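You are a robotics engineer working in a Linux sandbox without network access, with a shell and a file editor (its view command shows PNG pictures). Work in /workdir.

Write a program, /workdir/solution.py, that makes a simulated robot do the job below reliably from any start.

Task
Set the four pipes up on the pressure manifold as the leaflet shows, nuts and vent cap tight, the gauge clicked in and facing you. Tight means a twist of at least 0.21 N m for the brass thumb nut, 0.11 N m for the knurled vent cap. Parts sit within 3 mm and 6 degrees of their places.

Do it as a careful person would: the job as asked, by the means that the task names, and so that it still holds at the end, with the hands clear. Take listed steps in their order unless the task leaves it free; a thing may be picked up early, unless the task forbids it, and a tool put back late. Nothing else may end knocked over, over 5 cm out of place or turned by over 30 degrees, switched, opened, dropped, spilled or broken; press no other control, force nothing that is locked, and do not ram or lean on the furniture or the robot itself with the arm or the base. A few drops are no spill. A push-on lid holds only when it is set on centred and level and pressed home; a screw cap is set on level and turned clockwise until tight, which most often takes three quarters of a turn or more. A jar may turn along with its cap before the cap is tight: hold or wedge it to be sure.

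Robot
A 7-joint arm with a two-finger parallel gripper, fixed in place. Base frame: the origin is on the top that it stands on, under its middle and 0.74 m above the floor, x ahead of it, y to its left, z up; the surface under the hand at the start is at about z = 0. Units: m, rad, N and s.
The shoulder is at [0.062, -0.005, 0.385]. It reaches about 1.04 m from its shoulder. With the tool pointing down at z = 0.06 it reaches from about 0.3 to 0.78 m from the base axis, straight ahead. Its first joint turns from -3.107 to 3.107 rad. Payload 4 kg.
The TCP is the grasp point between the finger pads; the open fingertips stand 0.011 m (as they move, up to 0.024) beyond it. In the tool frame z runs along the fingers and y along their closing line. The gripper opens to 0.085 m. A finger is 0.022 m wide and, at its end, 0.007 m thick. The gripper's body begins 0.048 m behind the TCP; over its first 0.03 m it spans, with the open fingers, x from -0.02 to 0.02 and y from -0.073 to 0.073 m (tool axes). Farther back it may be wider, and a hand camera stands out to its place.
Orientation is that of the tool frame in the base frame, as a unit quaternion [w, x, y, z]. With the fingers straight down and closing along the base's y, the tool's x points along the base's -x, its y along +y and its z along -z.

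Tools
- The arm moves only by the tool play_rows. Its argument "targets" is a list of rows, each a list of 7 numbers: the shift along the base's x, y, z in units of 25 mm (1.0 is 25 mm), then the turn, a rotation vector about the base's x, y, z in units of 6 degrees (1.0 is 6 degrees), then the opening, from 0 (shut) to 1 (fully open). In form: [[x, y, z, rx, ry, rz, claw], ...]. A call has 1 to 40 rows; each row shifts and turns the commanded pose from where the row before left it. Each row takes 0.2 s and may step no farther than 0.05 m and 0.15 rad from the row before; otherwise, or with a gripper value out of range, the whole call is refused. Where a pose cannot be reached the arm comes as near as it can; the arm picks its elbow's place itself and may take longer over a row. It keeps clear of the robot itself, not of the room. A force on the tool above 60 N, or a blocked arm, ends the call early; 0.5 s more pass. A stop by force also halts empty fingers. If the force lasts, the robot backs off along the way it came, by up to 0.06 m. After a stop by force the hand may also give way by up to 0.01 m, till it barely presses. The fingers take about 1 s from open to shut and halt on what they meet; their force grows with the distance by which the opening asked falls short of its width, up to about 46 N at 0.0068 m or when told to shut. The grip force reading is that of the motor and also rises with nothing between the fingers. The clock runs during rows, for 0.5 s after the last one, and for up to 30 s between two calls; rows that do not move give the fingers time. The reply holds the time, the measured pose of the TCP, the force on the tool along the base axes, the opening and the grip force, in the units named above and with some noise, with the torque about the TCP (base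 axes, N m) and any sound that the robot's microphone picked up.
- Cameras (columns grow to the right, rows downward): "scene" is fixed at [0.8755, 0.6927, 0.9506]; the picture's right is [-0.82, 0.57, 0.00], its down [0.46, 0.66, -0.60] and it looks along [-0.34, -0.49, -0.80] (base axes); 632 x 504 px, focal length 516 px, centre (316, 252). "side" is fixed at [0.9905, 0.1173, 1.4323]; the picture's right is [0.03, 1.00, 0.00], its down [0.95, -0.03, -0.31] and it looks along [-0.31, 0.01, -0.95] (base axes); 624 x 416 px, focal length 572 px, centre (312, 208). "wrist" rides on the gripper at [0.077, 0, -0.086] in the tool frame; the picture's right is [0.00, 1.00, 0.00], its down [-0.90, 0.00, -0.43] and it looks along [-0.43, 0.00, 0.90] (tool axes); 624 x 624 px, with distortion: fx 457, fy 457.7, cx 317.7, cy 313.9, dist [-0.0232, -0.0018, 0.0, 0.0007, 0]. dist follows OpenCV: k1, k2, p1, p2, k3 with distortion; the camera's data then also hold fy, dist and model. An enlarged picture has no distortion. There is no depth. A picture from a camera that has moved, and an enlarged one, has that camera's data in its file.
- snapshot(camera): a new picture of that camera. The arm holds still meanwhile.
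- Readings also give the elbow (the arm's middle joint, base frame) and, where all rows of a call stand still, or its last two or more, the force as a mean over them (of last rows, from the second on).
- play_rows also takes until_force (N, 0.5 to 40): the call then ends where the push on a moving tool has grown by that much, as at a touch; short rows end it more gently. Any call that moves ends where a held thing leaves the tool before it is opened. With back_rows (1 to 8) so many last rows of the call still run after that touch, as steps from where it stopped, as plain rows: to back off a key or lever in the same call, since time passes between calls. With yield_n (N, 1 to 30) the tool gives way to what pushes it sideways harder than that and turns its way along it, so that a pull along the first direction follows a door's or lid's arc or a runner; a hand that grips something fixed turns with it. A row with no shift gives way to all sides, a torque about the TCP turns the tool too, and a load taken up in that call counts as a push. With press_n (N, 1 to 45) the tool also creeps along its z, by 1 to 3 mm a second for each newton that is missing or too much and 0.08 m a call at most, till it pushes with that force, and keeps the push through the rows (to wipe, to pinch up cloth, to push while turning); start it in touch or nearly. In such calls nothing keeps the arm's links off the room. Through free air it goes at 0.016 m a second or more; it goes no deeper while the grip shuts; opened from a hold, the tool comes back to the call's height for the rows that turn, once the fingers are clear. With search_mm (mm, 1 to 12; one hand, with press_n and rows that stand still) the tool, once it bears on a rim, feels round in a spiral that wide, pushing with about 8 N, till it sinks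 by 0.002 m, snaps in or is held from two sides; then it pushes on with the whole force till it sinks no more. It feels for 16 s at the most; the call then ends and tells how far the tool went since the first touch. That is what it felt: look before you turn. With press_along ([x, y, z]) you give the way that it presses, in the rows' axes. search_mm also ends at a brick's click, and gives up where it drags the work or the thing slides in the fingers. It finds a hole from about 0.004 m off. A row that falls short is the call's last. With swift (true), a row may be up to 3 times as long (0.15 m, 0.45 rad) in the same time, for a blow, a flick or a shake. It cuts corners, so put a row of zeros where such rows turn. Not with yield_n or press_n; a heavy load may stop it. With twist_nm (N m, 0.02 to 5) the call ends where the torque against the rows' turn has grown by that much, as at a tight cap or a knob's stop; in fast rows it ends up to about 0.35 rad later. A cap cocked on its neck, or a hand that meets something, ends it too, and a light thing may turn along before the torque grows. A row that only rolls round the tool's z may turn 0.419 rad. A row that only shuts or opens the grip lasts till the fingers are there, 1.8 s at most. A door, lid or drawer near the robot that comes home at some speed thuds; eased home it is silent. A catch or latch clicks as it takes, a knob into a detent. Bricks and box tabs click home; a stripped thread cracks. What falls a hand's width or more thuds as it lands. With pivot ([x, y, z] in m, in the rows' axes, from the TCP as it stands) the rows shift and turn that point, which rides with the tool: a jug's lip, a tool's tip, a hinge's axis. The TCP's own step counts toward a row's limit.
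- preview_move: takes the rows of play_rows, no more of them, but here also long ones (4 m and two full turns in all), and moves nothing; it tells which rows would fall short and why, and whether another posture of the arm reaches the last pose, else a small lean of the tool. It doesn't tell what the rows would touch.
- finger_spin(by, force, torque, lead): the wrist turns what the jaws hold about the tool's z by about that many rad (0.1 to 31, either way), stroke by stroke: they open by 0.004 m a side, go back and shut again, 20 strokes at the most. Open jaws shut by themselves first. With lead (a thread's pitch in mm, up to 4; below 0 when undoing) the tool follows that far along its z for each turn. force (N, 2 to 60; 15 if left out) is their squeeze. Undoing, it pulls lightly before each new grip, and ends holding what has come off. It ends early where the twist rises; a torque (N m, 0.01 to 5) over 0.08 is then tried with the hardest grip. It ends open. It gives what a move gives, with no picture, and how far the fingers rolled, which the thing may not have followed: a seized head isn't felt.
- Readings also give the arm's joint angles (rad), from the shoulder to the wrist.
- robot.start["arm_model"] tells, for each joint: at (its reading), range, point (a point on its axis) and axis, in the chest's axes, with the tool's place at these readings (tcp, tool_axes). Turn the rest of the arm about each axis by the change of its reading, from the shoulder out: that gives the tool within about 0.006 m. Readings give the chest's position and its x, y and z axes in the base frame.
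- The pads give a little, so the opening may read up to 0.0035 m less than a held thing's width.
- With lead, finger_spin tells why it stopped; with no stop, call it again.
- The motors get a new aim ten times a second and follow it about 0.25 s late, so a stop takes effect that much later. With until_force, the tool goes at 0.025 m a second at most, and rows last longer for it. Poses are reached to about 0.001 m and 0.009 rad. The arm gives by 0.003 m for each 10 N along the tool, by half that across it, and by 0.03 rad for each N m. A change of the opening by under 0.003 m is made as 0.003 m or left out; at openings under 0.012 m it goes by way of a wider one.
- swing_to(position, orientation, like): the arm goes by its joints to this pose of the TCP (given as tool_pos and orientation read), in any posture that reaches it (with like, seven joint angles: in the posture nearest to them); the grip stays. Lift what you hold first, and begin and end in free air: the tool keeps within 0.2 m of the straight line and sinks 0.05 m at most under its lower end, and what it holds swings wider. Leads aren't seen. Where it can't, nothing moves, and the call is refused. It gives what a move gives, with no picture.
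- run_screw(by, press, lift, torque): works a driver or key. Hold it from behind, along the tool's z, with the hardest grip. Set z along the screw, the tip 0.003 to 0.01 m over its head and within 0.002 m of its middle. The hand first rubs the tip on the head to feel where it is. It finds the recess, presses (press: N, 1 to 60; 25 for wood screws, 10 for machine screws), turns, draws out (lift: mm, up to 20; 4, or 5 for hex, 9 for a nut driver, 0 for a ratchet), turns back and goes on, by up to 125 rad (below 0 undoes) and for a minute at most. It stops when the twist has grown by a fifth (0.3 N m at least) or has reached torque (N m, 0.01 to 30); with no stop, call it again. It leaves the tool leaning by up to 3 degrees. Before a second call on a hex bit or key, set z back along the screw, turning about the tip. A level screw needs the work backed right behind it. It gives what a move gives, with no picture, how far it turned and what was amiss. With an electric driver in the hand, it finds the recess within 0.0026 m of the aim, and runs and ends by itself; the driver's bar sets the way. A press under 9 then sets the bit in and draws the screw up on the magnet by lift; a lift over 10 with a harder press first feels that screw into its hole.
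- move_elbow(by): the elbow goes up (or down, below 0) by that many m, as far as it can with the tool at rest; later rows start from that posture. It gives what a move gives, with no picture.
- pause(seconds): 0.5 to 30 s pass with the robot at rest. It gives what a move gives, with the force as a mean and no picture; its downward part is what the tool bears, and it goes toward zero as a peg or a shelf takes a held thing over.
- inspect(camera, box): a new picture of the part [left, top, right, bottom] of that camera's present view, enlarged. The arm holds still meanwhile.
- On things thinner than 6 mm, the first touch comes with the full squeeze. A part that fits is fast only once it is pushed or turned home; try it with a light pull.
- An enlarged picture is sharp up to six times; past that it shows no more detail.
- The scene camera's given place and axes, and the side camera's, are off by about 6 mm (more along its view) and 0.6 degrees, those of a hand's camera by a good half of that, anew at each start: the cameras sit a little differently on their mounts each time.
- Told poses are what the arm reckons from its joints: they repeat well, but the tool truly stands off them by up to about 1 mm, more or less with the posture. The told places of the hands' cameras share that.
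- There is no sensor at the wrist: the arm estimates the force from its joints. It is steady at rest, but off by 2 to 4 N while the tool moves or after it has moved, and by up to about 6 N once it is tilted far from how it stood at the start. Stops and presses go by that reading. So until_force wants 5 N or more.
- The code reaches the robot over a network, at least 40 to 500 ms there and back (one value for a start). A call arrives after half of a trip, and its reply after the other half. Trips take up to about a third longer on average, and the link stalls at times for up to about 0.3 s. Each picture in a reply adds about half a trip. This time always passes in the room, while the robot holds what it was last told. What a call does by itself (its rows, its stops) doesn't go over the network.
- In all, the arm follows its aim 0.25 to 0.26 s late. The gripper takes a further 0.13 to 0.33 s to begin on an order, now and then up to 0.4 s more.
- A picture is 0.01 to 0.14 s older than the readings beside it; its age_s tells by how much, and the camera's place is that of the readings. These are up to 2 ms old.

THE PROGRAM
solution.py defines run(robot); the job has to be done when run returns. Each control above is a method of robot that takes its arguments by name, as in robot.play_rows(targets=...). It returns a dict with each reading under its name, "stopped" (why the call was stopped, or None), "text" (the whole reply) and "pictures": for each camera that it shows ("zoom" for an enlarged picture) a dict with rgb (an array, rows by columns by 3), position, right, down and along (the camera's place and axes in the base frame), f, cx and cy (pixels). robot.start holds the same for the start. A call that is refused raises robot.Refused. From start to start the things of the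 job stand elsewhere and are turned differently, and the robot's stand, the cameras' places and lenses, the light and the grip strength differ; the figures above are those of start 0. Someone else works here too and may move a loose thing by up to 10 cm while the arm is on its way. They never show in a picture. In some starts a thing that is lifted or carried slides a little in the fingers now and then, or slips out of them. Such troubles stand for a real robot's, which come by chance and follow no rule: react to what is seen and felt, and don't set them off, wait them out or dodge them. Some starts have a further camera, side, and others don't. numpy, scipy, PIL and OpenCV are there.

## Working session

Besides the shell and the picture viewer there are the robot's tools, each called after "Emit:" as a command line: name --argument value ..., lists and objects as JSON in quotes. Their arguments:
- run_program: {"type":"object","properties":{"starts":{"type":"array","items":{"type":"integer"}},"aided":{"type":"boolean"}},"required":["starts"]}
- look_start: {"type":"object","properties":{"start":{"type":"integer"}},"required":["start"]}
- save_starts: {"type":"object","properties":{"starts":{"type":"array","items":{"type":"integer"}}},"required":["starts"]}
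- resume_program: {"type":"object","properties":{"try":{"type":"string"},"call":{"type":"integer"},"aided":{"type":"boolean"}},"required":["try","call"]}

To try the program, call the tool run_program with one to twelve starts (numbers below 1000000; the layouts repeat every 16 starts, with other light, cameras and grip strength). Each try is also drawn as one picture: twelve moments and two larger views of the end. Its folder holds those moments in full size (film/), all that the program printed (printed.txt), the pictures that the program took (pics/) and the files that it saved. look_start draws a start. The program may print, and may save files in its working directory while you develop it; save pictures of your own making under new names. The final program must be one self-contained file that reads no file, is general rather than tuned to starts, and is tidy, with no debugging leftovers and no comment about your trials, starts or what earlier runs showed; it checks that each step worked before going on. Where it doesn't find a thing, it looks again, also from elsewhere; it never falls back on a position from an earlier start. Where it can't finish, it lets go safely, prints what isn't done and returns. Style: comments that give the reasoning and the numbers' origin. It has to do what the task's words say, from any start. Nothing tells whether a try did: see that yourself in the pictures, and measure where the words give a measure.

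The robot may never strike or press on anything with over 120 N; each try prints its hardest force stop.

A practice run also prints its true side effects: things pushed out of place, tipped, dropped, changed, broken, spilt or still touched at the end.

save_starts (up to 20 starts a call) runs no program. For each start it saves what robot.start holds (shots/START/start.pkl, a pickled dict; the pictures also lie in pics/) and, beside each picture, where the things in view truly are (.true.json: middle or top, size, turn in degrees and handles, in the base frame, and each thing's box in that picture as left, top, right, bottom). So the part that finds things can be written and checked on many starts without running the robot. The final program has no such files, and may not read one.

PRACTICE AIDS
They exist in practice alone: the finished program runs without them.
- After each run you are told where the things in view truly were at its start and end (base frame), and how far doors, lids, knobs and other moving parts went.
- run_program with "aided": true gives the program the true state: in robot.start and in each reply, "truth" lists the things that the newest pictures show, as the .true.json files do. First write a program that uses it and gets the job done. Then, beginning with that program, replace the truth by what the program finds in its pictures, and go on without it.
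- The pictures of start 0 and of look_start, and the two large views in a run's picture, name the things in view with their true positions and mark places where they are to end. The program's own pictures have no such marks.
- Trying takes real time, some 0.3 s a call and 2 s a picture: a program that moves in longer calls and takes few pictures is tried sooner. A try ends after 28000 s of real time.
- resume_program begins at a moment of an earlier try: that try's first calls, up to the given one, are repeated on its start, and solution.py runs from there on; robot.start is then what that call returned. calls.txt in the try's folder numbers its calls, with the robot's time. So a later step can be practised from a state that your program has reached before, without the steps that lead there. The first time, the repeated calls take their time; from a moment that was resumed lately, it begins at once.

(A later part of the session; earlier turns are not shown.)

```bash
cd /workdir && ls && wc -l src/*.py && cat src/00_head.py src/10_geom.py src/20_arm.py
```

```text
__pycache__
build.py
cal0.py
dbg
dev
kin0.py
lib.py
meas.py
meas1.py
meas2.py
mont.py
pics
runs
shots
show.py
solution.py
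src
start0
xlib.py
    9 src/00_head.py
  166 src/10_geom.py
  183 src/20_arm.py
  126 src/25_parts.py
   79 src/30_view.py
  145 src/35_fit.py
  175 src/40_search.py
   51 src/45_room.py
  163 src/50_bench.py
 1097 total
import copy
import functools
import itertools

import cv2
import numpy as np
from scipy import ndimage
from scipy.spatial import cKDTree
from scipy.spatial.transform import Rotation
# ---------------------------------------------------------------------------
# Poses (4 x 4 matrices, metres) and solids
# ---------------------------------------------------------------------------

MM = 0.001
UP = np.array([0.0, 0.0, 1.0])


def unit(v):
    v = np.asarray(v, float)
    return v / (np.linalg.norm(v, axis=-1, keepdims=True) + 1e-12)


def turn(vector):
    return Rotation.from_rotvec(vector).as_matrix()


def turn_of(matrix):
    return Rotation.from_matrix(matrix).as_rotvec()


def pose(at=(0, 0, 0), rot=None):
    T = np.eye(4)
    T[:3, 3] = at
    if rot is not None:
        T[:3, :3] = rot
    return T


def flat_pose(x, y, z, yaw=0.0):
    return pose((x, y, z), turn(UP * yaw))


def inverse(T):
    return pose(-T[:3, :3].T @ T[:3, 3], T[:3, :3].T)


def apply(T, points):
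    return np.asarray(points) @ T[:3, :3].T + T[:3, 3]


def shifted(T, by):
    return pose(T[:3, 3] + by, T[:3, :3])


def raised(T, by):
    return shifted(T, UP * by)


def heading(v):
    return np.arctan2(v[1], v[0])


def wrap(angle):
    return (angle + np.pi) % (2 * np.pi) - np.pi


def angle_between(a, b):
    return np.arccos(np.clip(unit(a) @ unit(b), -1, 1))


def tilt_of(T):
    return angle_between(T[:3, 2], UP)


def turn_onto(a, b):
    """The shortest turn that takes direction a to direction b."""
    axis = np.cross(a, b)
    if np.linalg.norm(axis) < 1e-9:
        axis = np.cross(a, (0.6, 0.8, 0.1))
    return turn(unit(axis) * angle_between(a, b))


class Lathe:
    """A turned solid. Its outline is a list of (radius, height) in mm that
    starts at the bottom and runs outward, up and back in."""

    def __init__(self, outline, colour=None, at=None):
        self.outline = np.array(outline, float) * MM
        self.colour = colour
        self.at = np.eye(4) if at is None else at
        self.back = inverse(self.at)
        self.reach = np.linalg.norm(self.outline, axis=1).max()
        sides = unit(np.diff(self.outline, axis=0))
        sharp = (sides * np.roll(sides, 1, axis=0)).sum(axis=1) < 0.8
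        rims = self.outline[:-1][sharp] if len(sides) > 1 else self.outline[1:]
        r, z, a = np.array([(r, z, a) for r, z in rims if r > 0
                            for a in np.linspace(0, 2 * np.pi, int(12 + 1400 * r), endpoint=False)]).T
        self.rim_points = np.c_[r * np.cos(a), r * np.sin(a), z]
        self.rim_ways = np.c_[-np.sin(a), np.cos(a), 0 * a]
        walls = []
        for p, q in zip(self.outline, self.outline[1:]):
            if q[1] - p[1] > 2 * MM:
                n = int(np.clip((q[1] - p[1]) / (3 * MM), 1, 16))
                walls += [(*(p + (q - p) * (i + 0.5) / n), (q[0] - p[0]) / (q[1] - p[1])) for i in range(n)]
        self.walls = np.array(walls).reshape(-1, 3)

    def corners(self):
        return apply(self.at, self.rim_points)

    def edges(self, eye):
        """Points that may lie on an edge as seen from eye, and their tangents."""
        eye = apply(self.back, eye)
        r, z, slope = np.repeat(self.walls, 2, axis=0).T
        # A wall's limb is where its normal stands square to the line of sight.
        cosine = (r + slope * (eye[2] - z)) / (np.hypot(eye[0], eye[1]) + 1e-9)
        a = heading(eye) + np.arccos(np.clip(cosine, -1, 1)) * np.resize([1, -1], len(r))
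        points = np.r_[self.rim_points, np.c_[r * np.cos(a), r * np.sin(a), z]]
        ways = np.r_[self.rim_ways, np.c_[slope * np.cos(a), slope * np.sin(a), 1 + 0 * a]]
        return apply(self.at, points), ways @ self.at[:3, :3].T

    def hit(self, eye, rays):
        """How far each unit ray runs from eye before it meets the solid."""
        eye, rays = apply(self.back, eye), rays @ self.at[:3, :3]
        depth = np.full(len(rays), np.inf)
        near = eye @ eye - (rays @ eye) ** 2 < self.reach ** 2
        if not near.any():
            return depth
        dx, dy, dz = rays[near].T[:, :, None]
        (r0, z0), (r1, z1) = self.outline[:-1].T, self.outline[1:].T
        level = np.abs(z1 - z0) < 1e-9
        with np.errstate(all="ignore"):
            t = (z0[level] - eye[2]) / dz
            r = np.hypot(eye[0] + t * dx, eye[1] + t * dy)
            found = [np.where((t > 0) & ((r - r0[level]) * (r - r1[level]) <= 0), t, np.inf)]
            r0, z0, r1, z1 = r0[~level], z0[~level], r1[~level], z1[~level]
            slope = (r1 - r0) / (z1 - z0)
            at_eye = r0 + slope * (eye[2] - z0)
            a = dx ** 2 + dy ** 2 - (slope * dz) ** 2
            b = eye[0] * dx + eye[1] * dy - at_eye * slope * dz
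            root = np.sqrt(b ** 2 - a * (eye[0] ** 2 + eye[1] ** 2 - at_eye ** 2))
            for t in ((-b - root) / a, (-b + root) / a):
                z = eye[2] + t * dz
                found.append(np.where((t > 0) & ((z - z0) * (z - z1) <= 0), t, np.inf))
        depth[near] = np.hstack(found).min(axis=1)
        return depth


class Block:
    """A box between two corners, given in mm."""

    def __init__(self, low, high, colour=None, at=None):
        self.low, self.high = np.minimum(low, high) * MM, np.maximum(low, high) * MM
        self.colour = colour
        self.at = np.eye(4) if at is None else at
        self.back = inverse(self.at)

    def corners(self):
        return apply(self.at, np.stack(np.meshgrid(*zip(self.low, self.high)), -1).reshape(-1, 3))

    def edges(self, eye):
        """Points along the twelve edges, and the edges' directions."""
        points, ways = [], []
        for k in range(3):
            n = int(np.ceil((self.high[k] - self.low[k]) / (6 * MM)))
            spans = list(zip(self.low, self.high))
            spans[k] = self.low[k] + (self.high[k] - self.low[k]) * (np.arange(n) + 0.5) / n
            points.append(np.stack(np.meshgrid(*spans), -1).reshape(-1, 3))
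            ways.append(np.tile(np.eye(3)[k], (4 * n, 1)))
        return apply(self.at, np.vstack(points)), np.vstack(ways) @ self.at[:3, :3].T

    def hit(self, eye, rays):
        eye, rays = apply(self.back, eye), rays @ self.at[:3, :3] + 1e-12
        a, b = (self.low - eye) / rays, (self.high - eye) / rays
        enter, leave = np.minimum(a, b).max(axis=1), np.maximum(a, b).min(axis=1)
        return np.where((enter < leave) & (enter > 0), enter, np.inf)
# ---------------------------------------------------------------------------
# The arm and the hand
# ---------------------------------------------------------------------------

# Link lengths from robot.start["arm_model"]; WRIST runs from joint 6 to the TCP.
SHOULDER = np.array([0.06, 0.0, 0.385])
UPPER_ARM, FOREARM, WRIST = 0.4208, 0.3143, 0.3095
FULL_OPEN = 0.085
# The wrist camera in the tool frame: its columns are right, down and along.
LENS = pose((0.077, 0, -0.086), np.array([[0, 1, 0], [-0.9025, 0, -0.4308], [-0.4308, 0, 0.9025]]).T)
DOWN = np.diag([1.0, -1.0, -1.0])


def tip(width):
    """How far the fingertips stand beyond the TCP. They swing on a 57 mm link,
    from 11 mm when open to 24 mm when shut."""
    return -0.0327 + np.sqrt(0.05715 ** 2 - (width / 2 - 0.0049) ** 2)


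def hand_solids(width):
    """Fingers and palm in the tool frame, as the cameras show them."""
    w, t = width / MM / 2, tip(width) / MM
    solids = [Block((-20, -38, -49), (20, 38, -102))]
    for s in (-1, 1):
        solids += [Block((-11, s * w, t), (11, s * (w + 7), t - 38)),
                   Block((-9, s * (w + 7), t - 7), (9, s * (w + 13), t - 45)),
                   Block((-14, s * w, t - 45), (14, s * (w + 32), -75)),
                   Block((-20, s * 30, -66), (20, s * (66 + w / 5), -95))]
    return solids


def skin(block, step):
    """Points on the faces of a block, about step apart."""
    spans = [np.linspace(lo, hi, int(np.ceil((hi - lo) / step)) + 1) for lo, hi in zip(block.low, block.high)]
    points = np.stack(np.meshgrid(*spans), -1).reshape(-1, 3)
    return points[(np.isclose(points, block.low) | np.isclose(points, block.high)).any(axis=1)]


def sleeve(radius, start, end, step):
    a, z = np.meshgrid(np.arange(0, 2 * np.pi, step / radius), np.arange(start, end, -step))
    return np.c_[radius * np.cos(a.ravel()), radius * np.sin(a.ravel()), z.ravel()]


# What rides behind the palm: the gripper's round body, its plug, the camera
# with its strut, the vision module and the wrist itself.
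HAND_BACK = np.vstack([sleeve(0.038, -0.102, -0.14, 0.012), sleeve(0.048, -0.14, -0.35, 0.025),
                       skin(Block((-55, -20, -84), (-32, 20, -121)), 0.011),
                       skin(Block((62, -14, -83), (98, 14, -117)), 0.01),
                       skin(Block((30, -6, -96), (62, 6, -117)), 0.012),
                       skin(Block((40, -46, -138), (76, 46, -168)), 0.02)])


@functools.lru_cache(None)
def hand_points(width):
    solids = hand_solids(width)
    return np.vstack([HAND_BACK] + [skin(b, 0.0045 if b.high[2] > -0.01 else 0.008) for b in solids])


def in_reach(tools):
    """Which of the tool poses the arm takes with its elbow up and room left in
    its joints."""
    rot = tools[:, :3, :3]
    wrist = tools[:, :3, 3] - WRIST * rot[:, :, 2]
    way = wrist - SHOULDER
    span, flat = np.linalg.norm(way, axis=1), np.hypot(way[:, 0], way[:, 1])
    out = np.c_[way[:, :2] / flat[:, None], 0 * flat]
    cosine = (FOREARM ** 2 + span ** 2 - UPPER_ARM ** 2) / (2 * FOREARM * span)
    slope = (np.arctan2(way[:, 2], flat) - np.arccos(np.clip(cosine, -1, 1)))[:, None]
    along = np.cos(slope) * out + np.sin(slope) * UP
    over = np.cos(slope) * UP - np.sin(slope) * out
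    rel = np.stack([over, np.cross(along, over), along], 1) @ rot
    bend = np.arccos(np.clip(rel[:, 2, 2], -1, 1))
    roll = np.arctan2(rel[:, 1, 0] - rel[:, 0, 1], rel[:, 0, 0] + rel[:, 1, 1])
    # Joint 4 allows spans of 0.243 to 0.735 m, joint 6 2.04 rad and joint 7 3.05 rad.
    # An upper arm that stands upright may tip over backward, where joint 1 runs out.
    forward = ((wrist - FOREARM * along - SHOULDER) * out).sum(axis=1)
    return (span > 0.27) & (span < 0.722) & (forward > 0.06) & (bend < 1.85) & (np.abs(roll) < 2.7)


def to_polar(T):
    """A tool pose as radius, azimuth, height, lean (two numbers) and roll, the
    last three taken from the arm's own plane. Blending these never winds the
    wrist past its stop. Roll 0 has the camera on the far side."""
    way = T[:3, 3] - SHOULDER
    rot = turn(-UP * heading(way)) @ T[:3, :3]
    lean = turn_onto(-UP, rot[:, 2])
    return np.r_[np.hypot(way[0], way[1]), heading(way), T[2, 3], turn_of(lean)[:2], heading(lean.T @ rot[:, 0])]


def from_polar(polar):
    radius, azimuth, z, lean_x, lean_y, roll = polar
    swing = turn(UP * azimuth)
    return pose(SHOULDER * (1, 1, 0) + swing @ (radius, 0, z),
                swing @ turn((lean_x, lean_y, 0)) @ turn(UP * roll) @ DOWN)


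def blend(a, b, step, turn_step=0.12):
    """The poses of a straight move from a to b, one for each row."""
    shift, spin = b[:3, 3] - a[:3, 3], turn_of(b[:3, :3] @ a[:3, :3].T)
    n = int(max(1, np.ceil(np.linalg.norm(shift) / step), np.ceil(np.linalg.norm(spin) / turn_step)))
    return [pose(a[:3, 3] + shift * k / n, turn(spin * k / n) @ a[:3, :3]) for k in range(1, n + 1)]


class Arm:
    """Rows count from the commanded pose, so that pose is kept here as `aim`,
    beside the measured one, `tool`."""

    def __init__(self, robot):
        self.robot = robot
        self.read(robot.start)
        self.aim = self.tool
        self.opening = self.width

    def read(self, reply):
        w, x, y, z = reply["orientation"]
        self.tool = pose(reply["tool_pos"], Rotation.from_quat([x, y, z, w]).as_matrix())
        self.width = reply["grip_width"]
        self.force = np.array(reply["force"])
        self.torque = np.array(reply["wrist_torque"])
        self.joints = reply["joint angles"]

    def call(self, name, **arguments):
        reply = getattr(self.robot, name)(**arguments)
        if "tool_pos" in reply:
            self.read(reply)
        return reply

    def rows(self, poses, openings=None):
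        rows = []
        for a, b, opening in zip([self.aim] + poses, poses, openings or [self.opening] * len(poses)):
            spin = turn_of(b[:3, :3] @ a[:3, :3].T) / np.radians(6)
            rows.append([float(v) for v in (*(b - a)[:3, 3] / 0.025, *spin, min(opening / FULL_OPEN, 1))])
        return rows

    def follow(self, poses, openings=None, **options):
        """Plays one row for each pose. Returns why it stopped early, or None."""
        for k in range(0, len(poses), 40):
            some = openings and openings[k:k + 40]
            self.reply = self.call("play_rows", targets=self.rows(poses[k:k + 40], some), **options)
            self.aim, self.opening = poses[k:k + 40][-1], some[-1] if some else self.opening
            if self.reply["stopped"]:
                self.aim = self.tool
                return self.reply["stopped"]
        return None

    def reaches(self, poses):
        """Asks the robot whether it can follow the poses."""
        some = poses[::-1][::len(poses) // 30 + 1][::-1]
        try:
            return "fall short" not in self.call("preview_move", targets=self.rows(some))["text"]
        except self.robot.Refused:
            return False

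    def polar(self):
        """The aim in polar form, with a roll of near half a turn on the side where joint 7 stands."""
        polar = to_polar(self.aim)
        if abs(polar[5]) > 2 and polar[5] * self.joints[6] < 0:
            polar[5] += 2 * np.pi * np.sign(self.joints[6])
        return polar

    def line(self, to, step=0.03, **options):
        return self.follow(blend(self.aim, to, step), **options)

    def settle(self, to, within=0.5 * MM):
        """Joint friction leaves the tool up to 2 mm off its aim. Taking out the
        whole error at once only overshoots, so 70 % goes in each round."""
        for _ in range(4):
            error, spin = (to - self.tool)[:3, 3], turn_of(to[:3, :3] @ self.tool[:3, :3].T)
            if np.abs(error).max() < within and np.linalg.norm(spin) < 12 * within:
                break
            aim = pose(self.aim[:3, 3] + 0.7 * error, turn(0.7 * spin) @ self.aim[:3, :3])
            self.line(aim, max(np.linalg.norm(error) / 3, 0.2 * MM))
        self.aim = to

    def square_up(self):
        """Swinging about, the elbow drifts sideways. Kept up, it clears the
        table, and the arm's errors are much the same each time."""
        if abs(self.joints[2]) > 0.3:
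            self.call("move_elbow", by=0.3)
        self.aim = self.tool

    def grip(self, opening):
        self.follow([self.aim], [opening])
```

```bash
cd /workdir && cat src/25_parts.py src/30_view.py
```

```text
# ---------------------------------------------------------------------------
# The things of the job. All sizes are in mm, measured in close pictures.
# ---------------------------------------------------------------------------

def spot(x, y=0.0, z=0.0):
    return pose(np.array([x, y, z]) * MM)


def rod(radius, low, high, colour=None, at=None):
    return Lathe([(0, low), (radius, low), (radius, high), (0, high)], colour, at)


def mouth(radius, z, at=None):
    """The dark opening of a bore."""
    return Lathe([(0, z), (radius, z)], "hole", at)


# The manifold's x runs from port 1 to port 4. Its front, with the numbers,
# the gauge socket and the vent, is at -y.
PORTS = [spot(x, 24) for x in (-75, -25, 25, 75)]
STUDS = [spot(x, 24) for x in (-118, 118)]
SOCKET, VENT = spot(-105, -34), spot(104.5, -34)
PIPES = {"blue pipe": "blue", "green pipe": "green", "black pipe": "black", "yellow pipe": "gold"}

# The leaflet is an A3 sheet that slopes at 59 degrees, faces -y and has its
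# foot on the x axis. It is known by coloured patches of its drawings.
SHEET = pose(rot=turn((np.radians(59), 0, 0)))
DRAWN_PIPES = [SHEET @ spot(u, v) for u, v in ((-5, 80), (12.6, 77), (30, 74), (48, 71))]
PEGS = [spot(x, 75) for x in (-105, -35, 35, 105)]
HOLDER = spot(-100, 32)

SOLIDS = {
    "leaflet": [Block((-212, 0, -6), (212, 312, -0.2), None, SHEET), Block((-212, 0, 0), (212, 215, 4)),
                Block((100, 71, 0), (181, 85, 0.2), "blue", SHEET),
                Block((-42, -5, 0), (42, 5, 0.2), "blue", SHEET @ flat_pose(0.023, 0.096, 0, -0.19))]
    + [rod(r, 0, 0.2, colour, SHEET @ spot(u, v)) for r, colour, u, v in (
        (6.5, "gold", 92, 78), (6.5, "gold", 188, 78), (5.5, "red", 183, 55), (5.5, "red", 51, 50))],
    "gasket tray": [Block((-145, -115, 0), (145, 115, 8), "grey")]
    + [Lathe([(0, 8), (15, 8), (15, 20), (12, 20), (12, 24), (0, 24)], None, at) for at in PEGS]
    + [rod(11.5, 8, 22, None, spot(x, -75)) for x in (-105, -35, 35, 105)],
    "yoke tray": [Block((-145, -105, 0), (145, 105, 8), "grey"), Block((-135, -85, 8), (135, -45, 19.5)),
                  rod(10.3, 8, 26, None, HOLDER), mouth(5.7, 26.1, HOLDER)]
    + [rod(4, 8, 22, None, spot(x, 32)) for x in (-27, 39, 105)],
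    "manifold": [Block((-135, -55, 0), (135, 55, 20), "steel")]
    + [Lathe([(0, 20), (12.5, 20), (12.5, 35), (10.5, 40), (0, 40)], "gold", at) for at in PORTS]
    + [mouth(3, 40.1, at) for at in PORTS] + [rod(4, 20, 154, "steel", at) for at in STUDS]
    + [rod(10.5, 20, 38, "gold", SOCKET), Lathe([(0, 20), (9, 20), (9, 30), (4, 30), (4, 41), (0, 41)], "gold", VENT)],
    "gasket": [Lathe([(13, 0), (18.5, 0), (18.5, 4), (13, 4), (13, 0)], "red")],
    "stopper": [Lathe([(0, 0), (12.5, 0), (13, 12), (18, 12), (18, 26), (4, 26), (4, 35.5), (2, 39), (0, 39)], "gold")],
    "yoke": [Block((-131, -17, 0), (131, 17, 10), "blue")] + [mouth(6, 10.1, spot(x)) for x in (-118, -75, -25, 25, 75, 118)],
    "nut": [Lathe([(0, 0), (9, 0), (9, 5), (15, 5), (15, 16), (0, 16)], "gold"), mouth(4.25, 16.1), mouth(4.25, -0.1)],
    "cap": [Lathe([(0, 0), (14, 0), (14, 17), (11, 20), (0, 20)], "red"), mouth(4.5, -0.1)],
    # The gauge stands on the tip of its stem, with its dial towards -y.
    "gauge": [Lathe([(0, -10), (22, -10), (24, -8), (24, 10), (0, 10)], "black", pose((0, 0, 0.048), turn((np.pi / 2, 0, 0)))),
              Lathe([(0, 10.1), (22, 10.1)], None, pose((0, 0, 0.048), turn((np.pi / 2, 0, 0)))),
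              Lathe([(0, 0), (5, 0), (5, 14), (7.2, 14), (7.2, 24), (0, 24)], "gold")],
}
SOLIDS.update({pipe: [rod(16, 0, 90, colour), mouth(13.3, 90.1), mouth(13.3, -0.1)] for pipe, colour in PIPES.items()})


class Thing:
    """A body of known shape at a pose."""

    def __init__(self, kind, at, solids=None):
        self.kind, self.at = kind, at
        self.solids = solids or SOLIDS[kind]
        self.hull = np.vstack([solid.corners() for solid in self.solids])
        self.middle = (self.hull.min(axis=0) + self.hull.max(axis=0)) / 2
        self.radius = np.linalg.norm(self.hull - self.middle, axis=1).max()
        # Bores and bare steel have edges, but no colour to be found by.
        self.colours = sorted(set(colours_of(self.solids)) - {"", "hole", "steel"})
        self.grids = {}

    def move(self, at):
        self.at, self.grids = at, {}

    def placed(self, at):
        twin = copy.copy(self)
        twin.move(at)
        return twin

    def centre(self):
        return apply(self.at, self.middle)

    def corners(self):
        return apply(self.at, self.hull)

    def depths(self, eye, rays):
        """Depth along each ray (columns) to each solid (rows)."""
        eye, rays = apply(inverse(self.at), eye), rays @ self.at[:3, :3]
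        return np.array([solid.hit(eye, rays) for solid in self.solids])

    def columns(self, step):
        """The grid cells that the thing covers: x and y, and the heights of its
        top and its underside there."""
        if step in self.grids:
            return self.grids[step]
        corners = self.corners()
        low, high = np.floor(corners.min(axis=0) / step), np.ceil(corners.max(axis=0) / step)
        xy = step * np.mgrid[low[0]:high[0] + 1, low[1]:high[1] + 1].reshape(2, -1).T
        ends = []
        for z in (-50.0, 50.0):
            eye = np.r_[self.centre()[:2], z]
            depths = self.depths(eye, unit(np.c_[xy, 0 * xy[:, 0]] - eye))
            ends.append(z - np.sign(z) * depths.min(axis=0))
        met = np.isfinite(ends).all(axis=0)
        self.grids[step] = xy[met], ends[1][met], ends[0][met]
        return self.grids[step]


def colours_of(solids):
    return np.array([solid.colour or "" for solid in solids])


def first_met(things, eye, rays):
    """Depth and colour of what each ray meets first among the things."""
    depth, colour = np.full(len(rays), np.inf), np.full(len(rays), "", "U8")
    for thing in things:
        way = thing.centre() - eye
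        near = np.flatnonzero(way @ way - (rays @ way) ** 2 < thing.radius ** 2)
        if len(near):
            depths = thing.depths(eye, rays[near])
            nearer = depths.min(axis=0) < depth[near]
            depth[near[nearer]] = depths.min(axis=0)[nearer]
            colour[near[nearer]] = colours_of(thing.solids)[depths.argmin(axis=0)][nearer]
    return depth, colour
# ---------------------------------------------------------------------------
# Pictures
# ---------------------------------------------------------------------------

# Each hue is a sector in the plane of log(R/G) and log(B/G): its middle and
# half width (degrees), and how far from grey it begins. The pipes' walls
# mirror the table and go pale, hence the low figures for green and blue.
HUES = {"gold": (-80, 15, 0.2), "red": (-10, 24, 0.2), "green": (-150, 22, 0.09), "blue": (132, 24, 0.13)}
# Grey things are told by the brightness under which they lie; the table is 1.
SHADES = {"black": 0.44, "grey": 0.72}


def ramp(x, zero, one):
    return np.clip((x - zero) / (one - zero), 0, 1)


def sample(image, at, outside=0.0):
    at = np.asarray(at, np.float32)
    return ndimage.map_coordinates(image, [at[..., 1], at[..., 0]], order=1, cval=outside)


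class View:
    """One undistorted picture from the wrist camera."""

    def __init__(self, picture, tool, width, white=None):
        self.told = pose(picture["position"], Rotation.from_matrix(
            np.c_[picture["right"], picture["down"], picture["along"]]).as_matrix())
        self.tool, self.width = tool, width
        self.f = picture["f"]
        self.centre = np.array([picture["cx"], picture["cy"]]) - 0.5
        self.rgb = picture["rgb"]
        self.size = np.array(self.rgb.shape[1::-1])
        grey = self.rgb[::4, ::4].reshape(-1, 3).astype(np.float32)
        grey = grey[np.ptp(grey, axis=1) <= 0.2 * grey.max(axis=1) + 8]
        self.white = np.median(grey[grey.sum(1) >= np.percentile(grey.sum(1), 60)], axis=0) if white is None else white
        self.maps = {}
        self.mount(np.eye(4), 0.03)

    def mount(self, correction, margin=0.012):
        """Corrects the camera's told place, and masks the hand with a margin (rad)."""
        self.camera = self.told @ correction
        self.eye, self.back = self.camera[:3, 3], inverse(self.camera)
        self.free = np.ones(self.size[::-1], np.float32)
        for solid in hand_solids(self.width):
            self.hide(apply(self.tool, solid.corners()), margin * self.f)

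    def project(self, points):
        local = apply(self.back, points)
        return self.centre + self.f * local[..., :2] / np.maximum(local[..., 2:], 0.005)

    def rays(self, pixels):
        return unit(np.c_[(pixels - self.centre) / self.f, np.ones(len(pixels))]) @ self.camera[:3, :3].T

    def hide(self, corners, margin):
        """Marks the picture of a convex body as telling nothing."""
        hull = cv2.convexHull(np.round(self.project(corners)).clip(-9000, 9000).astype(np.int32))
        cv2.fillConvexPoly(self.free, hull, 0)
        cv2.polylines(self.free, [hull], True, 0, 1 + 2 * int(margin))

    def sees(self, points):
        return sample(self.free, self.project(points)) > 0.5

    def light(self):
        """The picture with its grain smoothed and the table's colour as 1."""
        return cv2.GaussianBlur(self.rgb.astype(np.float32) / self.white, (0, 0), 0.6)

    def colour(self, name):
        """How surely each pixel has that colour, from 0 to 1."""
        if name not in self.maps:
            a, b = np.moveaxis(np.log((self.light[..., ::2] + 0.06) / (self.light[..., 1:2] + 0.06)), -1, 0)
            if name in HUES:
                middle, half, least = HUES[name]
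                off = np.abs(wrap(np.arctan2(b, a) - np.radians(middle)))
                sure = ramp(np.hypot(a, b), least, 2 * least) * ramp(off, *np.radians([half + 8, half]))
            else:
                sure = ramp(self.light.mean(axis=2), SHADES[name] + 0.05, SHADES[name] - 0.05) * ramp(np.hypot(a, b), 0.3, 0.2)
            self.maps[name] = sure.astype(np.float32)
        return self.maps[name]
```

```bash
cd /workdir && cat src/35_fit.py src/40_search.py
```

```text
# ---------------------------------------------------------------------------
# Fitting a thing's outline to pictures
# ---------------------------------------------------------------------------

def outline_in(view, thing, others):
    """The visible points on the edges of the thing's coloured solids: their
    places, pixels, normals in the picture and weights. Last comes, for points
    of the silhouette, the colour that ends there; their normals point outward."""
    eye = apply(inverse(thing.at), view.eye)
    edges = [(k, *solid.edges(eye)) for k, solid in enumerate(thing.solids) if solid.colour]
    owner = np.concatenate([np.full(len(p), k) for k, p, _ in edges])
    points = apply(thing.at, np.vstack([p for _, p, _ in edges]))
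    ways = np.vstack([w for _, _, w in edges]) @ thing.at[:3, :3].T
    seen = view.sees(points)
    owner, points, ways = owner[seen], points[seen], ways[seen]
    pixels, distance = view.project(points), np.linalg.norm(points - view.eye, axis=1)
    tangents = (view.project(points + 1e-4 * ways) - pixels) * (distance / view.f / 1e-4)[:, None]
    normals = unit(tangents[:, ::-1] * (1, -1))
    # One ray to each side of a point tells whether it is hidden, and what lies beside it.
    aside = normals * (0.15 * MM * view.f / distance)[:, None]
    rays = view.rays(np.r_[pixels - aside, pixels + aside])
    depth, colour = (a.reshape(2, -1) for a in first_met([thing, *others], view.eye, rays))
    own = colours_of(thing.solids)[owner]
    inside = (colour == own) & (depth < distance + 8 * MM)
    keep = (depth.max(axis=0) > distance - MM) & inside.any(axis=0)
    normals = normals * np.where(inside[0], 1, -1)[:, None]
    ending = np.where((colour[0] != colour[1]) & (colour != "hole").all(axis=0), own, "")
    return points[keep], pixels[keep], normals[keep], np.linalg.norm(tangents, axis=1)[keep], ending[keep]


def edge_misses(view, thing, others, reach):
    """Looks across the thing's edges, up to `reach` metres either way, for the
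    real ones. From afar only the end of a colour is unmistakable; within 2 mm
    any step in the picture serves, and is sharper. Gives the edges' points, the
    direction in which each would have to move, by how much, and a weight."""
    points, pixels, normals, weights, ending = outline_in(view, thing, others)
    depth = apply(view.back, points)[:, 2]
    span = max(reach * view.f / np.linalg.norm(thing.centre() - view.eye), 1.5)
    step = max(span / 12, 0.5)
    offsets = step * np.arange(-int(1.3 * span / step) - 3, int(1.3 * span / step) + 4)
    at = pixels[:, None] + normals[:, None] * offsets[:, None]
    slope = np.zeros(at.shape[:2])
    if reach > 2 * MM:
        for colour in thing.colours:
            sure = sample(view.colour(colour), at[ending == colour])
            slope[ending == colour] = -0.3 * ndimage.gaussian_filter1d(sure, 1.5, order=1, mode="nearest")
    else:
        light = np.array([sample(view.light[..., k], at) for k in range(3)])
        slope = np.sqrt((ndimage.gaussian_filter1d(light, 1.0, order=1, mode="nearest") ** 2).mean(axis=0))
    peak = (slope[:, 1:-1] >= slope[:, :-2]) & (slope[:, 1:-1] > slope[:, 2:]) & (slope[:, 1:-1] > 0)
    merit = peak * np.sqrt(np.abs(slope[:, 1:-1])) * np.exp(-0.5 * (offsets[1:-1] / span) ** 2)
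    best = merit.argmax(axis=1) + 1
    a, b, c = (slope[np.arange(len(best)), best + k] for k in (-1, 0, 1))
    misses = offsets[best] + step * np.clip(0.5 * (c - a) / np.maximum(2 * b - a - c, 1e-6), -1, 1)
    clear = sample(view.free, at[:, ::3]).min(axis=1, initial=1) > 0.5
    weights = weights * clear * peak.any(axis=1) * ramp(b, 0.006, 0.035)
    slant = (normals * (pixels - view.centre)).sum(axis=1) / view.f
    ways = np.c_[normals, -slant] @ view.camera[:3, :3].T
    return points, ways, misses * depth / view.f, weights


def solve_robustly(rows, misses, weights, scale, prior, stiffness):
    """Least squares that gives up on misses well over `scale`, and is drawn to
    `prior`. Edge errors are about 0.3 mm and shared by some six neighbours."""
    change = np.zeros(rows.shape[1])
    for k in range(4):
        weight = weights / (1 + ((misses - rows @ change) / (scale * (2 if k == 0 else 1))) ** 2) ** 2
        weighted = rows.T * weight / (6 * (0.3 * MM) ** 2)
        change = np.linalg.solve(weighted @ rows + np.diag(stiffness), weighted @ misses + stiffness * prior)
    return change


# How far (m and rad) a fit may be expected to move a thing from the first guess.
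FREE = np.array([0.02, 0.02, 0.01, 0.5, 0.5, 0.5])
LEVEL = np.array([0.02, 0.02, 0.01, 1e-4, 1e-4, 0.5])
STANDING = np.array([0.02, 0.02, 1e-5, 1e-4, 1e-4, 0.5])


def fit(thing, views, others=(), loose=FREE, reaches=(6, 4, 2.5, 1.8, 1.2, 1), axes=np.eye(3)):
    """The thing moved so that its outline lies on the pictures' edges. `loose`
    is given along `axes`. The result's `support` is the share of the outline
    that found an edge close by."""
    first = thing
    for reach in np.array(reaches) * MM:
        points, ways, misses, weights = (np.concatenate(a) for a in zip(*(
            edge_misses(view, thing, others, reach) for view in views)))
        centre = thing.centre()
        rows = np.c_[ways @ axes, np.cross(points - centre, ways) @ axes]
        gone = np.r_[(centre - first.centre()) @ axes, turn_of(thing.at[:3, :3] @ first.at[:3, :3].T) @ axes]
        change = solve_robustly(rows, misses, weights, 0.5 * reach, -gone, loose ** -2.0)
        spin = turn(axes @ change[3:])
        thing = thing.placed(pose(centre + axes @ change[:3] - spin @ centre, spin) @ thing.at)
    close = np.exp(-0.5 * ((misses - rows @ change) / (0.5 * MM)) ** 2)
    thing.support = (np.minimum(4 * weights, 1) * close).sum() / max(len(weights), 10)
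    return thing


def likeness(thing, views, others=()):
    """How well the thing's colours fill its silhouettes and end there, up to 1.
    What the others account for already counts little."""
    gain = area = 0
    cell = max(thing.radius / 30, 1.3 * MM)
    for view in views:
        corners = view.project(thing.corners())
        step = cell * view.f / max(apply(view.back, thing.centre())[2], 0.05)
        low, high = np.maximum(corners.min(axis=0) - 4 * step, 0), np.minimum(corners.max(axis=0) + 4 * step, view.size)
        if (high - low).min() < 4 * step:
            continue
        pixels = np.stack(np.meshgrid(*(np.arange(a, b, step) for a, b in zip(low, high))), -1)
        rays = view.rays(pixels.reshape(-1, 2))
        depth, colour, foreign, foreign_colour = (a.reshape(pixels.shape[:2]) for some in ([thing], others)
                                                  for a in first_met(some, view.eye, rays))
        body, free = np.isfinite(depth), sample(view.free, pixels) > 0.5
        # Faces seen at a graze mirror their surroundings, and rims are blurred.
        facing = np.maximum(cell / np.hypot(cell, np.hypot(*np.gradient(np.minimum(depth, 9)))), 0.2)
        for name in thing.colours:
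            sure = sample(view.colour(name), pixels)
            inside = (colour == name) & free & (depth < foreign + 2 * MM)
            ring = ndimage.binary_dilation(inside, iterations=3) & ~ndimage.binary_dilation(body | np.isfinite(foreign))
            gain += (np.minimum(2 * sure - 1, np.where(foreign_colour == name, 0.3, 1)) * facing)[inside].sum()
            gain -= sure[ring & free].sum() * (0.7 if name in HUES else 0.3)
            area += facing[inside].sum()
    return gain / area if area * cell ** 2 > 1e-4 else 0.0


def calibrate(views, manifold, correction, reaches):
    """Solves for the manifold's pose and for where the camera truly sits on the
    hand, which is told only to about 4 mm and 0.4 degrees. The two come apart
    because the views are taken with the hand turned differently."""
    loose = np.r_[0.02, 0.02, 0.7 * MM, 1e-4, 1e-4, 0.5, [4 * MM] * 3, [0.007] * 3]
    for reach in np.array(reaches) * MM:
        rows, misses, weights = [], [], []
        for view in views:
            view.mount(correction)
            points, ways, miss, weight = edge_misses(view, manifold, (), reach)
            lens = -np.c_[ways @ view.camera[:3, :3], np.cross(points - view.eye, ways) @ view.camera[:3, :3]]
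            rows.append(np.c_[ways, np.cross(points - manifold.at[:3, 3], ways), lens])
            misses.append(miss)
            weights.append(weight)
        gone = np.r_[0, 0, manifold.at[2, 3], 0, 0, 0, correction[:3, 3], turn_of(correction[:3, :3])]
        change = solve_robustly(np.vstack(rows), np.concatenate(misses), np.concatenate(weights),
                                0.5 * reach, -gone, loose ** -2.0)
        manifold = manifold.placed(pose(manifold.at[:3, 3] + change[:3], turn(UP * change[5]) @ manifold.at[:3, :3]))
        correction = correction @ pose(change[6:9], turn(change[9:]))
    return manifold, correction
# ---------------------------------------------------------------------------
# Finding things
# ---------------------------------------------------------------------------

TRAY_TOP, PEG_TOP = 8 * MM, 20 * MM
# How each kind may lie: tilts (degrees), the number of headings to try for a
# tilted or oblong one, and the heights of what may bear it.
RESTS = {"leaflet": ([0], 120, [0]), "manifold": ([0], 120, [0]), "yoke": ([0], 120, [PEG_TOP, TRAY_TOP]),
         "gasket": ([0, 25], 8, [0, TRAY_TOP, PEG_TOP]), "stopper": ([0, 61, 139], 12, [0, TRAY_TOP]),
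         "nut": ([0, 45, 135, 180], 8, [0, TRAY_TOP]), "cap": ([0, 45, 90, 180], 8, [0, TRAY_TOP]),
         "gauge": ([90, -90], 18, [0, TRAY_TOP])}
RESTS.update({pipe: ([0, 90], 48, [0, TRAY_TOP]) for pipe in PIPES})
OBLONG = ("leaflet", "manifold", "yoke", "gauge")
CELL, LAYER = 3 * MM, 4 * MM


def resting(thing, rot, x, y, floor):
    """The thing turned by rot, its centre over x, y, lying on a floor."""
    turned = thing.placed(pose(rot=rot))
    centre = turned.centre()
    return thing.placed(pose((x - centre[0], y - centre[1], floor - turned.corners()[:, 2].min()), rot))


@functools.lru_cache(None)
def stencils(kind):
    """Each way that the kind may lie, at x = y = 0, with voxels to test for each
    of its colours: their indices and weights, plus within it, minus around it."""
    tilts, headings, floors = RESTS[kind]
    model, found = Thing(kind, np.eye(4)), []
    for tilt, floor in itertools.product(tilts, floors):
        round_one = tilt % 180 == 0 and kind not in OBLONG
        for yaw in np.linspace(0, 2 * np.pi, 1 if round_one else headings, endpoint=False):
            thing = resting(model, turn(UP * yaw) @ turn((np.radians(tilt), 0, 0)), 0, 0, floor)
            parts = {}
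            for colour in thing.colours:
                xy, top, under = Thing(kind, thing.at, [s for s in thing.solids if s.colour == colour]).columns(CELL)
                inner = np.vstack([np.c_[xy, under + share * (top - under)] for share in (0.3, 0.7)])
                ring = np.vstack([inner + (a * CELL, b * CELL, 0) for a, b in ((2, 0), (-2, 0), (0, 2), (0, -2))])
                ring = ring[cKDTree(xy).query(ring[:, :2])[0] > 1.2 * CELL]
                inner, ring = (p[::len(p) // 70 + 1] for p in (inner, ring))
                parts[colour] = (np.round(np.r_[inner, ring] / (CELL, CELL, LAYER)).astype(int),
                                 np.r_[np.full(len(inner), 1 / len(inner)), np.full(len(ring), -0.7 / len(ring))])
            found.append((thing, parts))
    return found


class Evidence:
    """For each voxel over the table and each colour: the share of the views of
    that voxel that show the colour there. Only a real body gets it from all of
    them; colours on the floor or the shelves fall on different voxels."""

    def __init__(self, views, low, high):
        self.views, self.low = views, np.array(low, float)
        self.shape = tuple(np.ceil((np.array(high) - low) / CELL).astype(int))
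        self.volumes = {}
        self.count = self.cast([view.free for view in views])

    def cast(self, maps):
        total = np.zeros((*self.shape, 28), np.float32)
        for view, image in zip(self.views, maps):
            lens = np.array([[view.f, 0, view.centre[0]], [0, view.f, view.centre[1]], [0, 0, 1]]) @ view.back[:3]
            image = cv2.GaussianBlur(image, (0, 0), 0.002 * view.f)
            for k in range(total.shape[2]):
                grid = np.array([[0, CELL, self.low[0]], [CELL, 0, self.low[1]], [0, 0, k * LAYER], [0, 0, 1]])
                total[..., k] += cv2.warpPerspective(image, lens @ grid, self.shape[::-1],
                                                     flags=cv2.INTER_LINEAR | cv2.WARP_INVERSE_MAP)
        return total

    def volume(self, colour):
        if colour not in self.volumes:
            votes = self.cast([view.colour(colour) * view.free for view in self.views])
            self.volumes[colour] = votes / np.maximum(self.count, 1.7)
        return self.volumes[colour]

    def guesses(self, kind, spots, tries):
        """The likeliest `spots` places of the kind, each with up to `tries` poses."""
        ways = stencils(kind)
        margin = 2 * int(ways[0][0].radius / CELL) + 6
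        volumes = {colour: np.pad(self.volume(colour), ((margin, margin), (margin, margin), (0, 0))) for colour in ways[0][1]}
        main = min(volumes, key=lambda colour: colour not in HUES)
        tinted = [np.argwhere(layer > 0.45) + margin for layer in np.moveaxis(self.volume(main), 2, 0)]
        strides = np.array(volumes[main].strides) // volumes[main].itemsize
        pool = []
        for k, (_, parts) in enumerate(ways):
            # Only places that put one of two inner voxels on its colour are worth a test.
            inner = parts[main][0][parts[main][1] > 0]
            bases = np.unique(np.concatenate([(tinted[z] - (x, y)) @ strides[:2]
                                              for x, y, z in inner[[len(inner) // 5, -len(inner) // 3]]]))
            scores = sum(volumes[colour].ravel()[bases[:, None] + voxels @ strides] @ np.float32(weights)
                         for colour, (voxels, weights) in parts.items()) / len(parts)
            cells = np.c_[bases // strides[0], bases % strides[0] // strides[1]] - margin
            pool.append(np.c_[scores, np.full(len(bases), k), self.low + CELL * cells][scores > 0.25])
        pool = np.vstack(pool)
        pool, found = pool[np.argsort(-pool[:, 0])], []
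        while len(pool) and len(found) < spots:
            near = np.hypot(*(pool[:, 2:] - pool[0, 2:]).T) < max(0.02, 0.6 * ways[0][0].radius)
            chosen = []
            for _, k, x, y in pool[near][np.sort(np.unique(pool[near, 1], return_index=True)[1])]:
                thing = ways[int(k)][0]
                if len(chosen) < tries and all(differs(kind, thing.at, other.at) for other in chosen):
                    chosen.append(thing.placed(shifted(thing.at, (x, y, 0))))
            found.append(chosen)
            pool = pool[~near]
        return found


def differs(kind, a, b):
    """Whether two poses are turned so differently that one fit won't serve for both."""
    axis = 0 if kind in OBLONG else 2
    angle = angle_between(a[:3, axis], b[:3, axis])
    return min(angle, np.pi - angle if kind in (*PIPES, "yoke") else np.pi) > np.radians(35 if axis else 15)


def best_views(views, thing, count=6):
    """The views that show most of a thing's colours, and from nearest."""
    points = apply(thing.at, np.vstack([solid.corners()[::3] for solid in thing.solids if solid.colour in thing.colours]))
    merits = [view.sees(points).mean() / np.linalg.norm(view.eye - points.mean(axis=0)) for view in views]
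    return [views[k] for k in np.argsort(merits)[::-1][:count] if merits[k] > 0.3]


def freedom(kind):
    return STANDING if kind in ("leaflet", "manifold", "gasket tray", "yoke tray") else FREE


def merit(thing):
    """Of two fits that are about as good, the upright one is the likelier."""
    return thing.share + 1.5 * thing.support + 0.08 * (tilt_of(thing.at) < 0.2)


def find(kind, count, evidence, others, sure=0.6):
    """Up to `count` things of the kind, beside the others that are known."""
    candidates = []
    for guesses in evidence.guesses(kind, 2 * count + 6, 2 if kind in OBLONG else 5):
        views = best_views(evidence.views, guesses[0])
        if len(views) < 2 or likeness(guesses[0], views, others) < 0.1:
            continue
        if kind == "yoke":
            # Its long sides hardly tell where along them it lies.
            guesses = [guess.placed(guess.at @ spot(x)) for guess in guesses[:1] for x in range(-40, 41, 10)]
        fits = [fit(guess, views, others, freedom(kind)) for guess in guesses]
        candidates += [(thing, views) for thing in fits if -4 * MM < thing.corners()[:, 2].min() < 0.03]
    found = []
    while candidates and len(found) < count:
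        for thing, views in candidates:
            thing.share = likeness(thing, views, others + found)
        best = max((thing for thing, _ in candidates), key=merit)
        if best.share < sure:
            break
        found.append(best)
        candidates = [c for c in candidates if np.linalg.norm(c[0].centre() - found[-1].centre()) > 0.02]
    return found


def find_tray(kind, row, offset, views, others):
    """A tray, from the pose of the row of parts that lies `offset` along its y."""
    fits = []
    for yaw in heading(row[:3, 0]) + np.radians([0, 180, -10, 10, 170, 190]):
        guess = Thing(kind, flat_pose(*row[:2, 3], 0, yaw) @ spot(0, -offset))
        some = best_views(views, guess)
        thing = fit(guess, some, others, STANDING * 3, (25, 15, 8, 4, 2, 1.5))
        fits.append((likeness(thing, some, others) + thing.support - 5 * abs(
            apply(inverse(thing.at), row[:3, 3])[1] - offset * MM), thing))
    return max(fits, key=lambda pair: pair[0])[1]


def read_order(leaflet, views):
    """The pipes in the order in which the leaflet's large drawing shows them."""
    shown = np.zeros((4, 4))
    for k, at in enumerate(DRAWN_PIPES):
        points = apply(leaflet.at @ at, np.outer(np.arange(-9, 10, 3) * MM, (0, 1, 0)))
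        for view in best_views(views, leaflet):
            pixels = view.project(points[view.sees(points)])
            shown[k] += [sample(view.colour(colour), pixels).sum() for colour in PIPES.values()]
    order = max(itertools.permutations(range(4)), key=lambda order: np.sqrt(shown[range(4), order]).sum())
    return [list(PIPES)[k] for k in order], shown[range(4), order].min()
```

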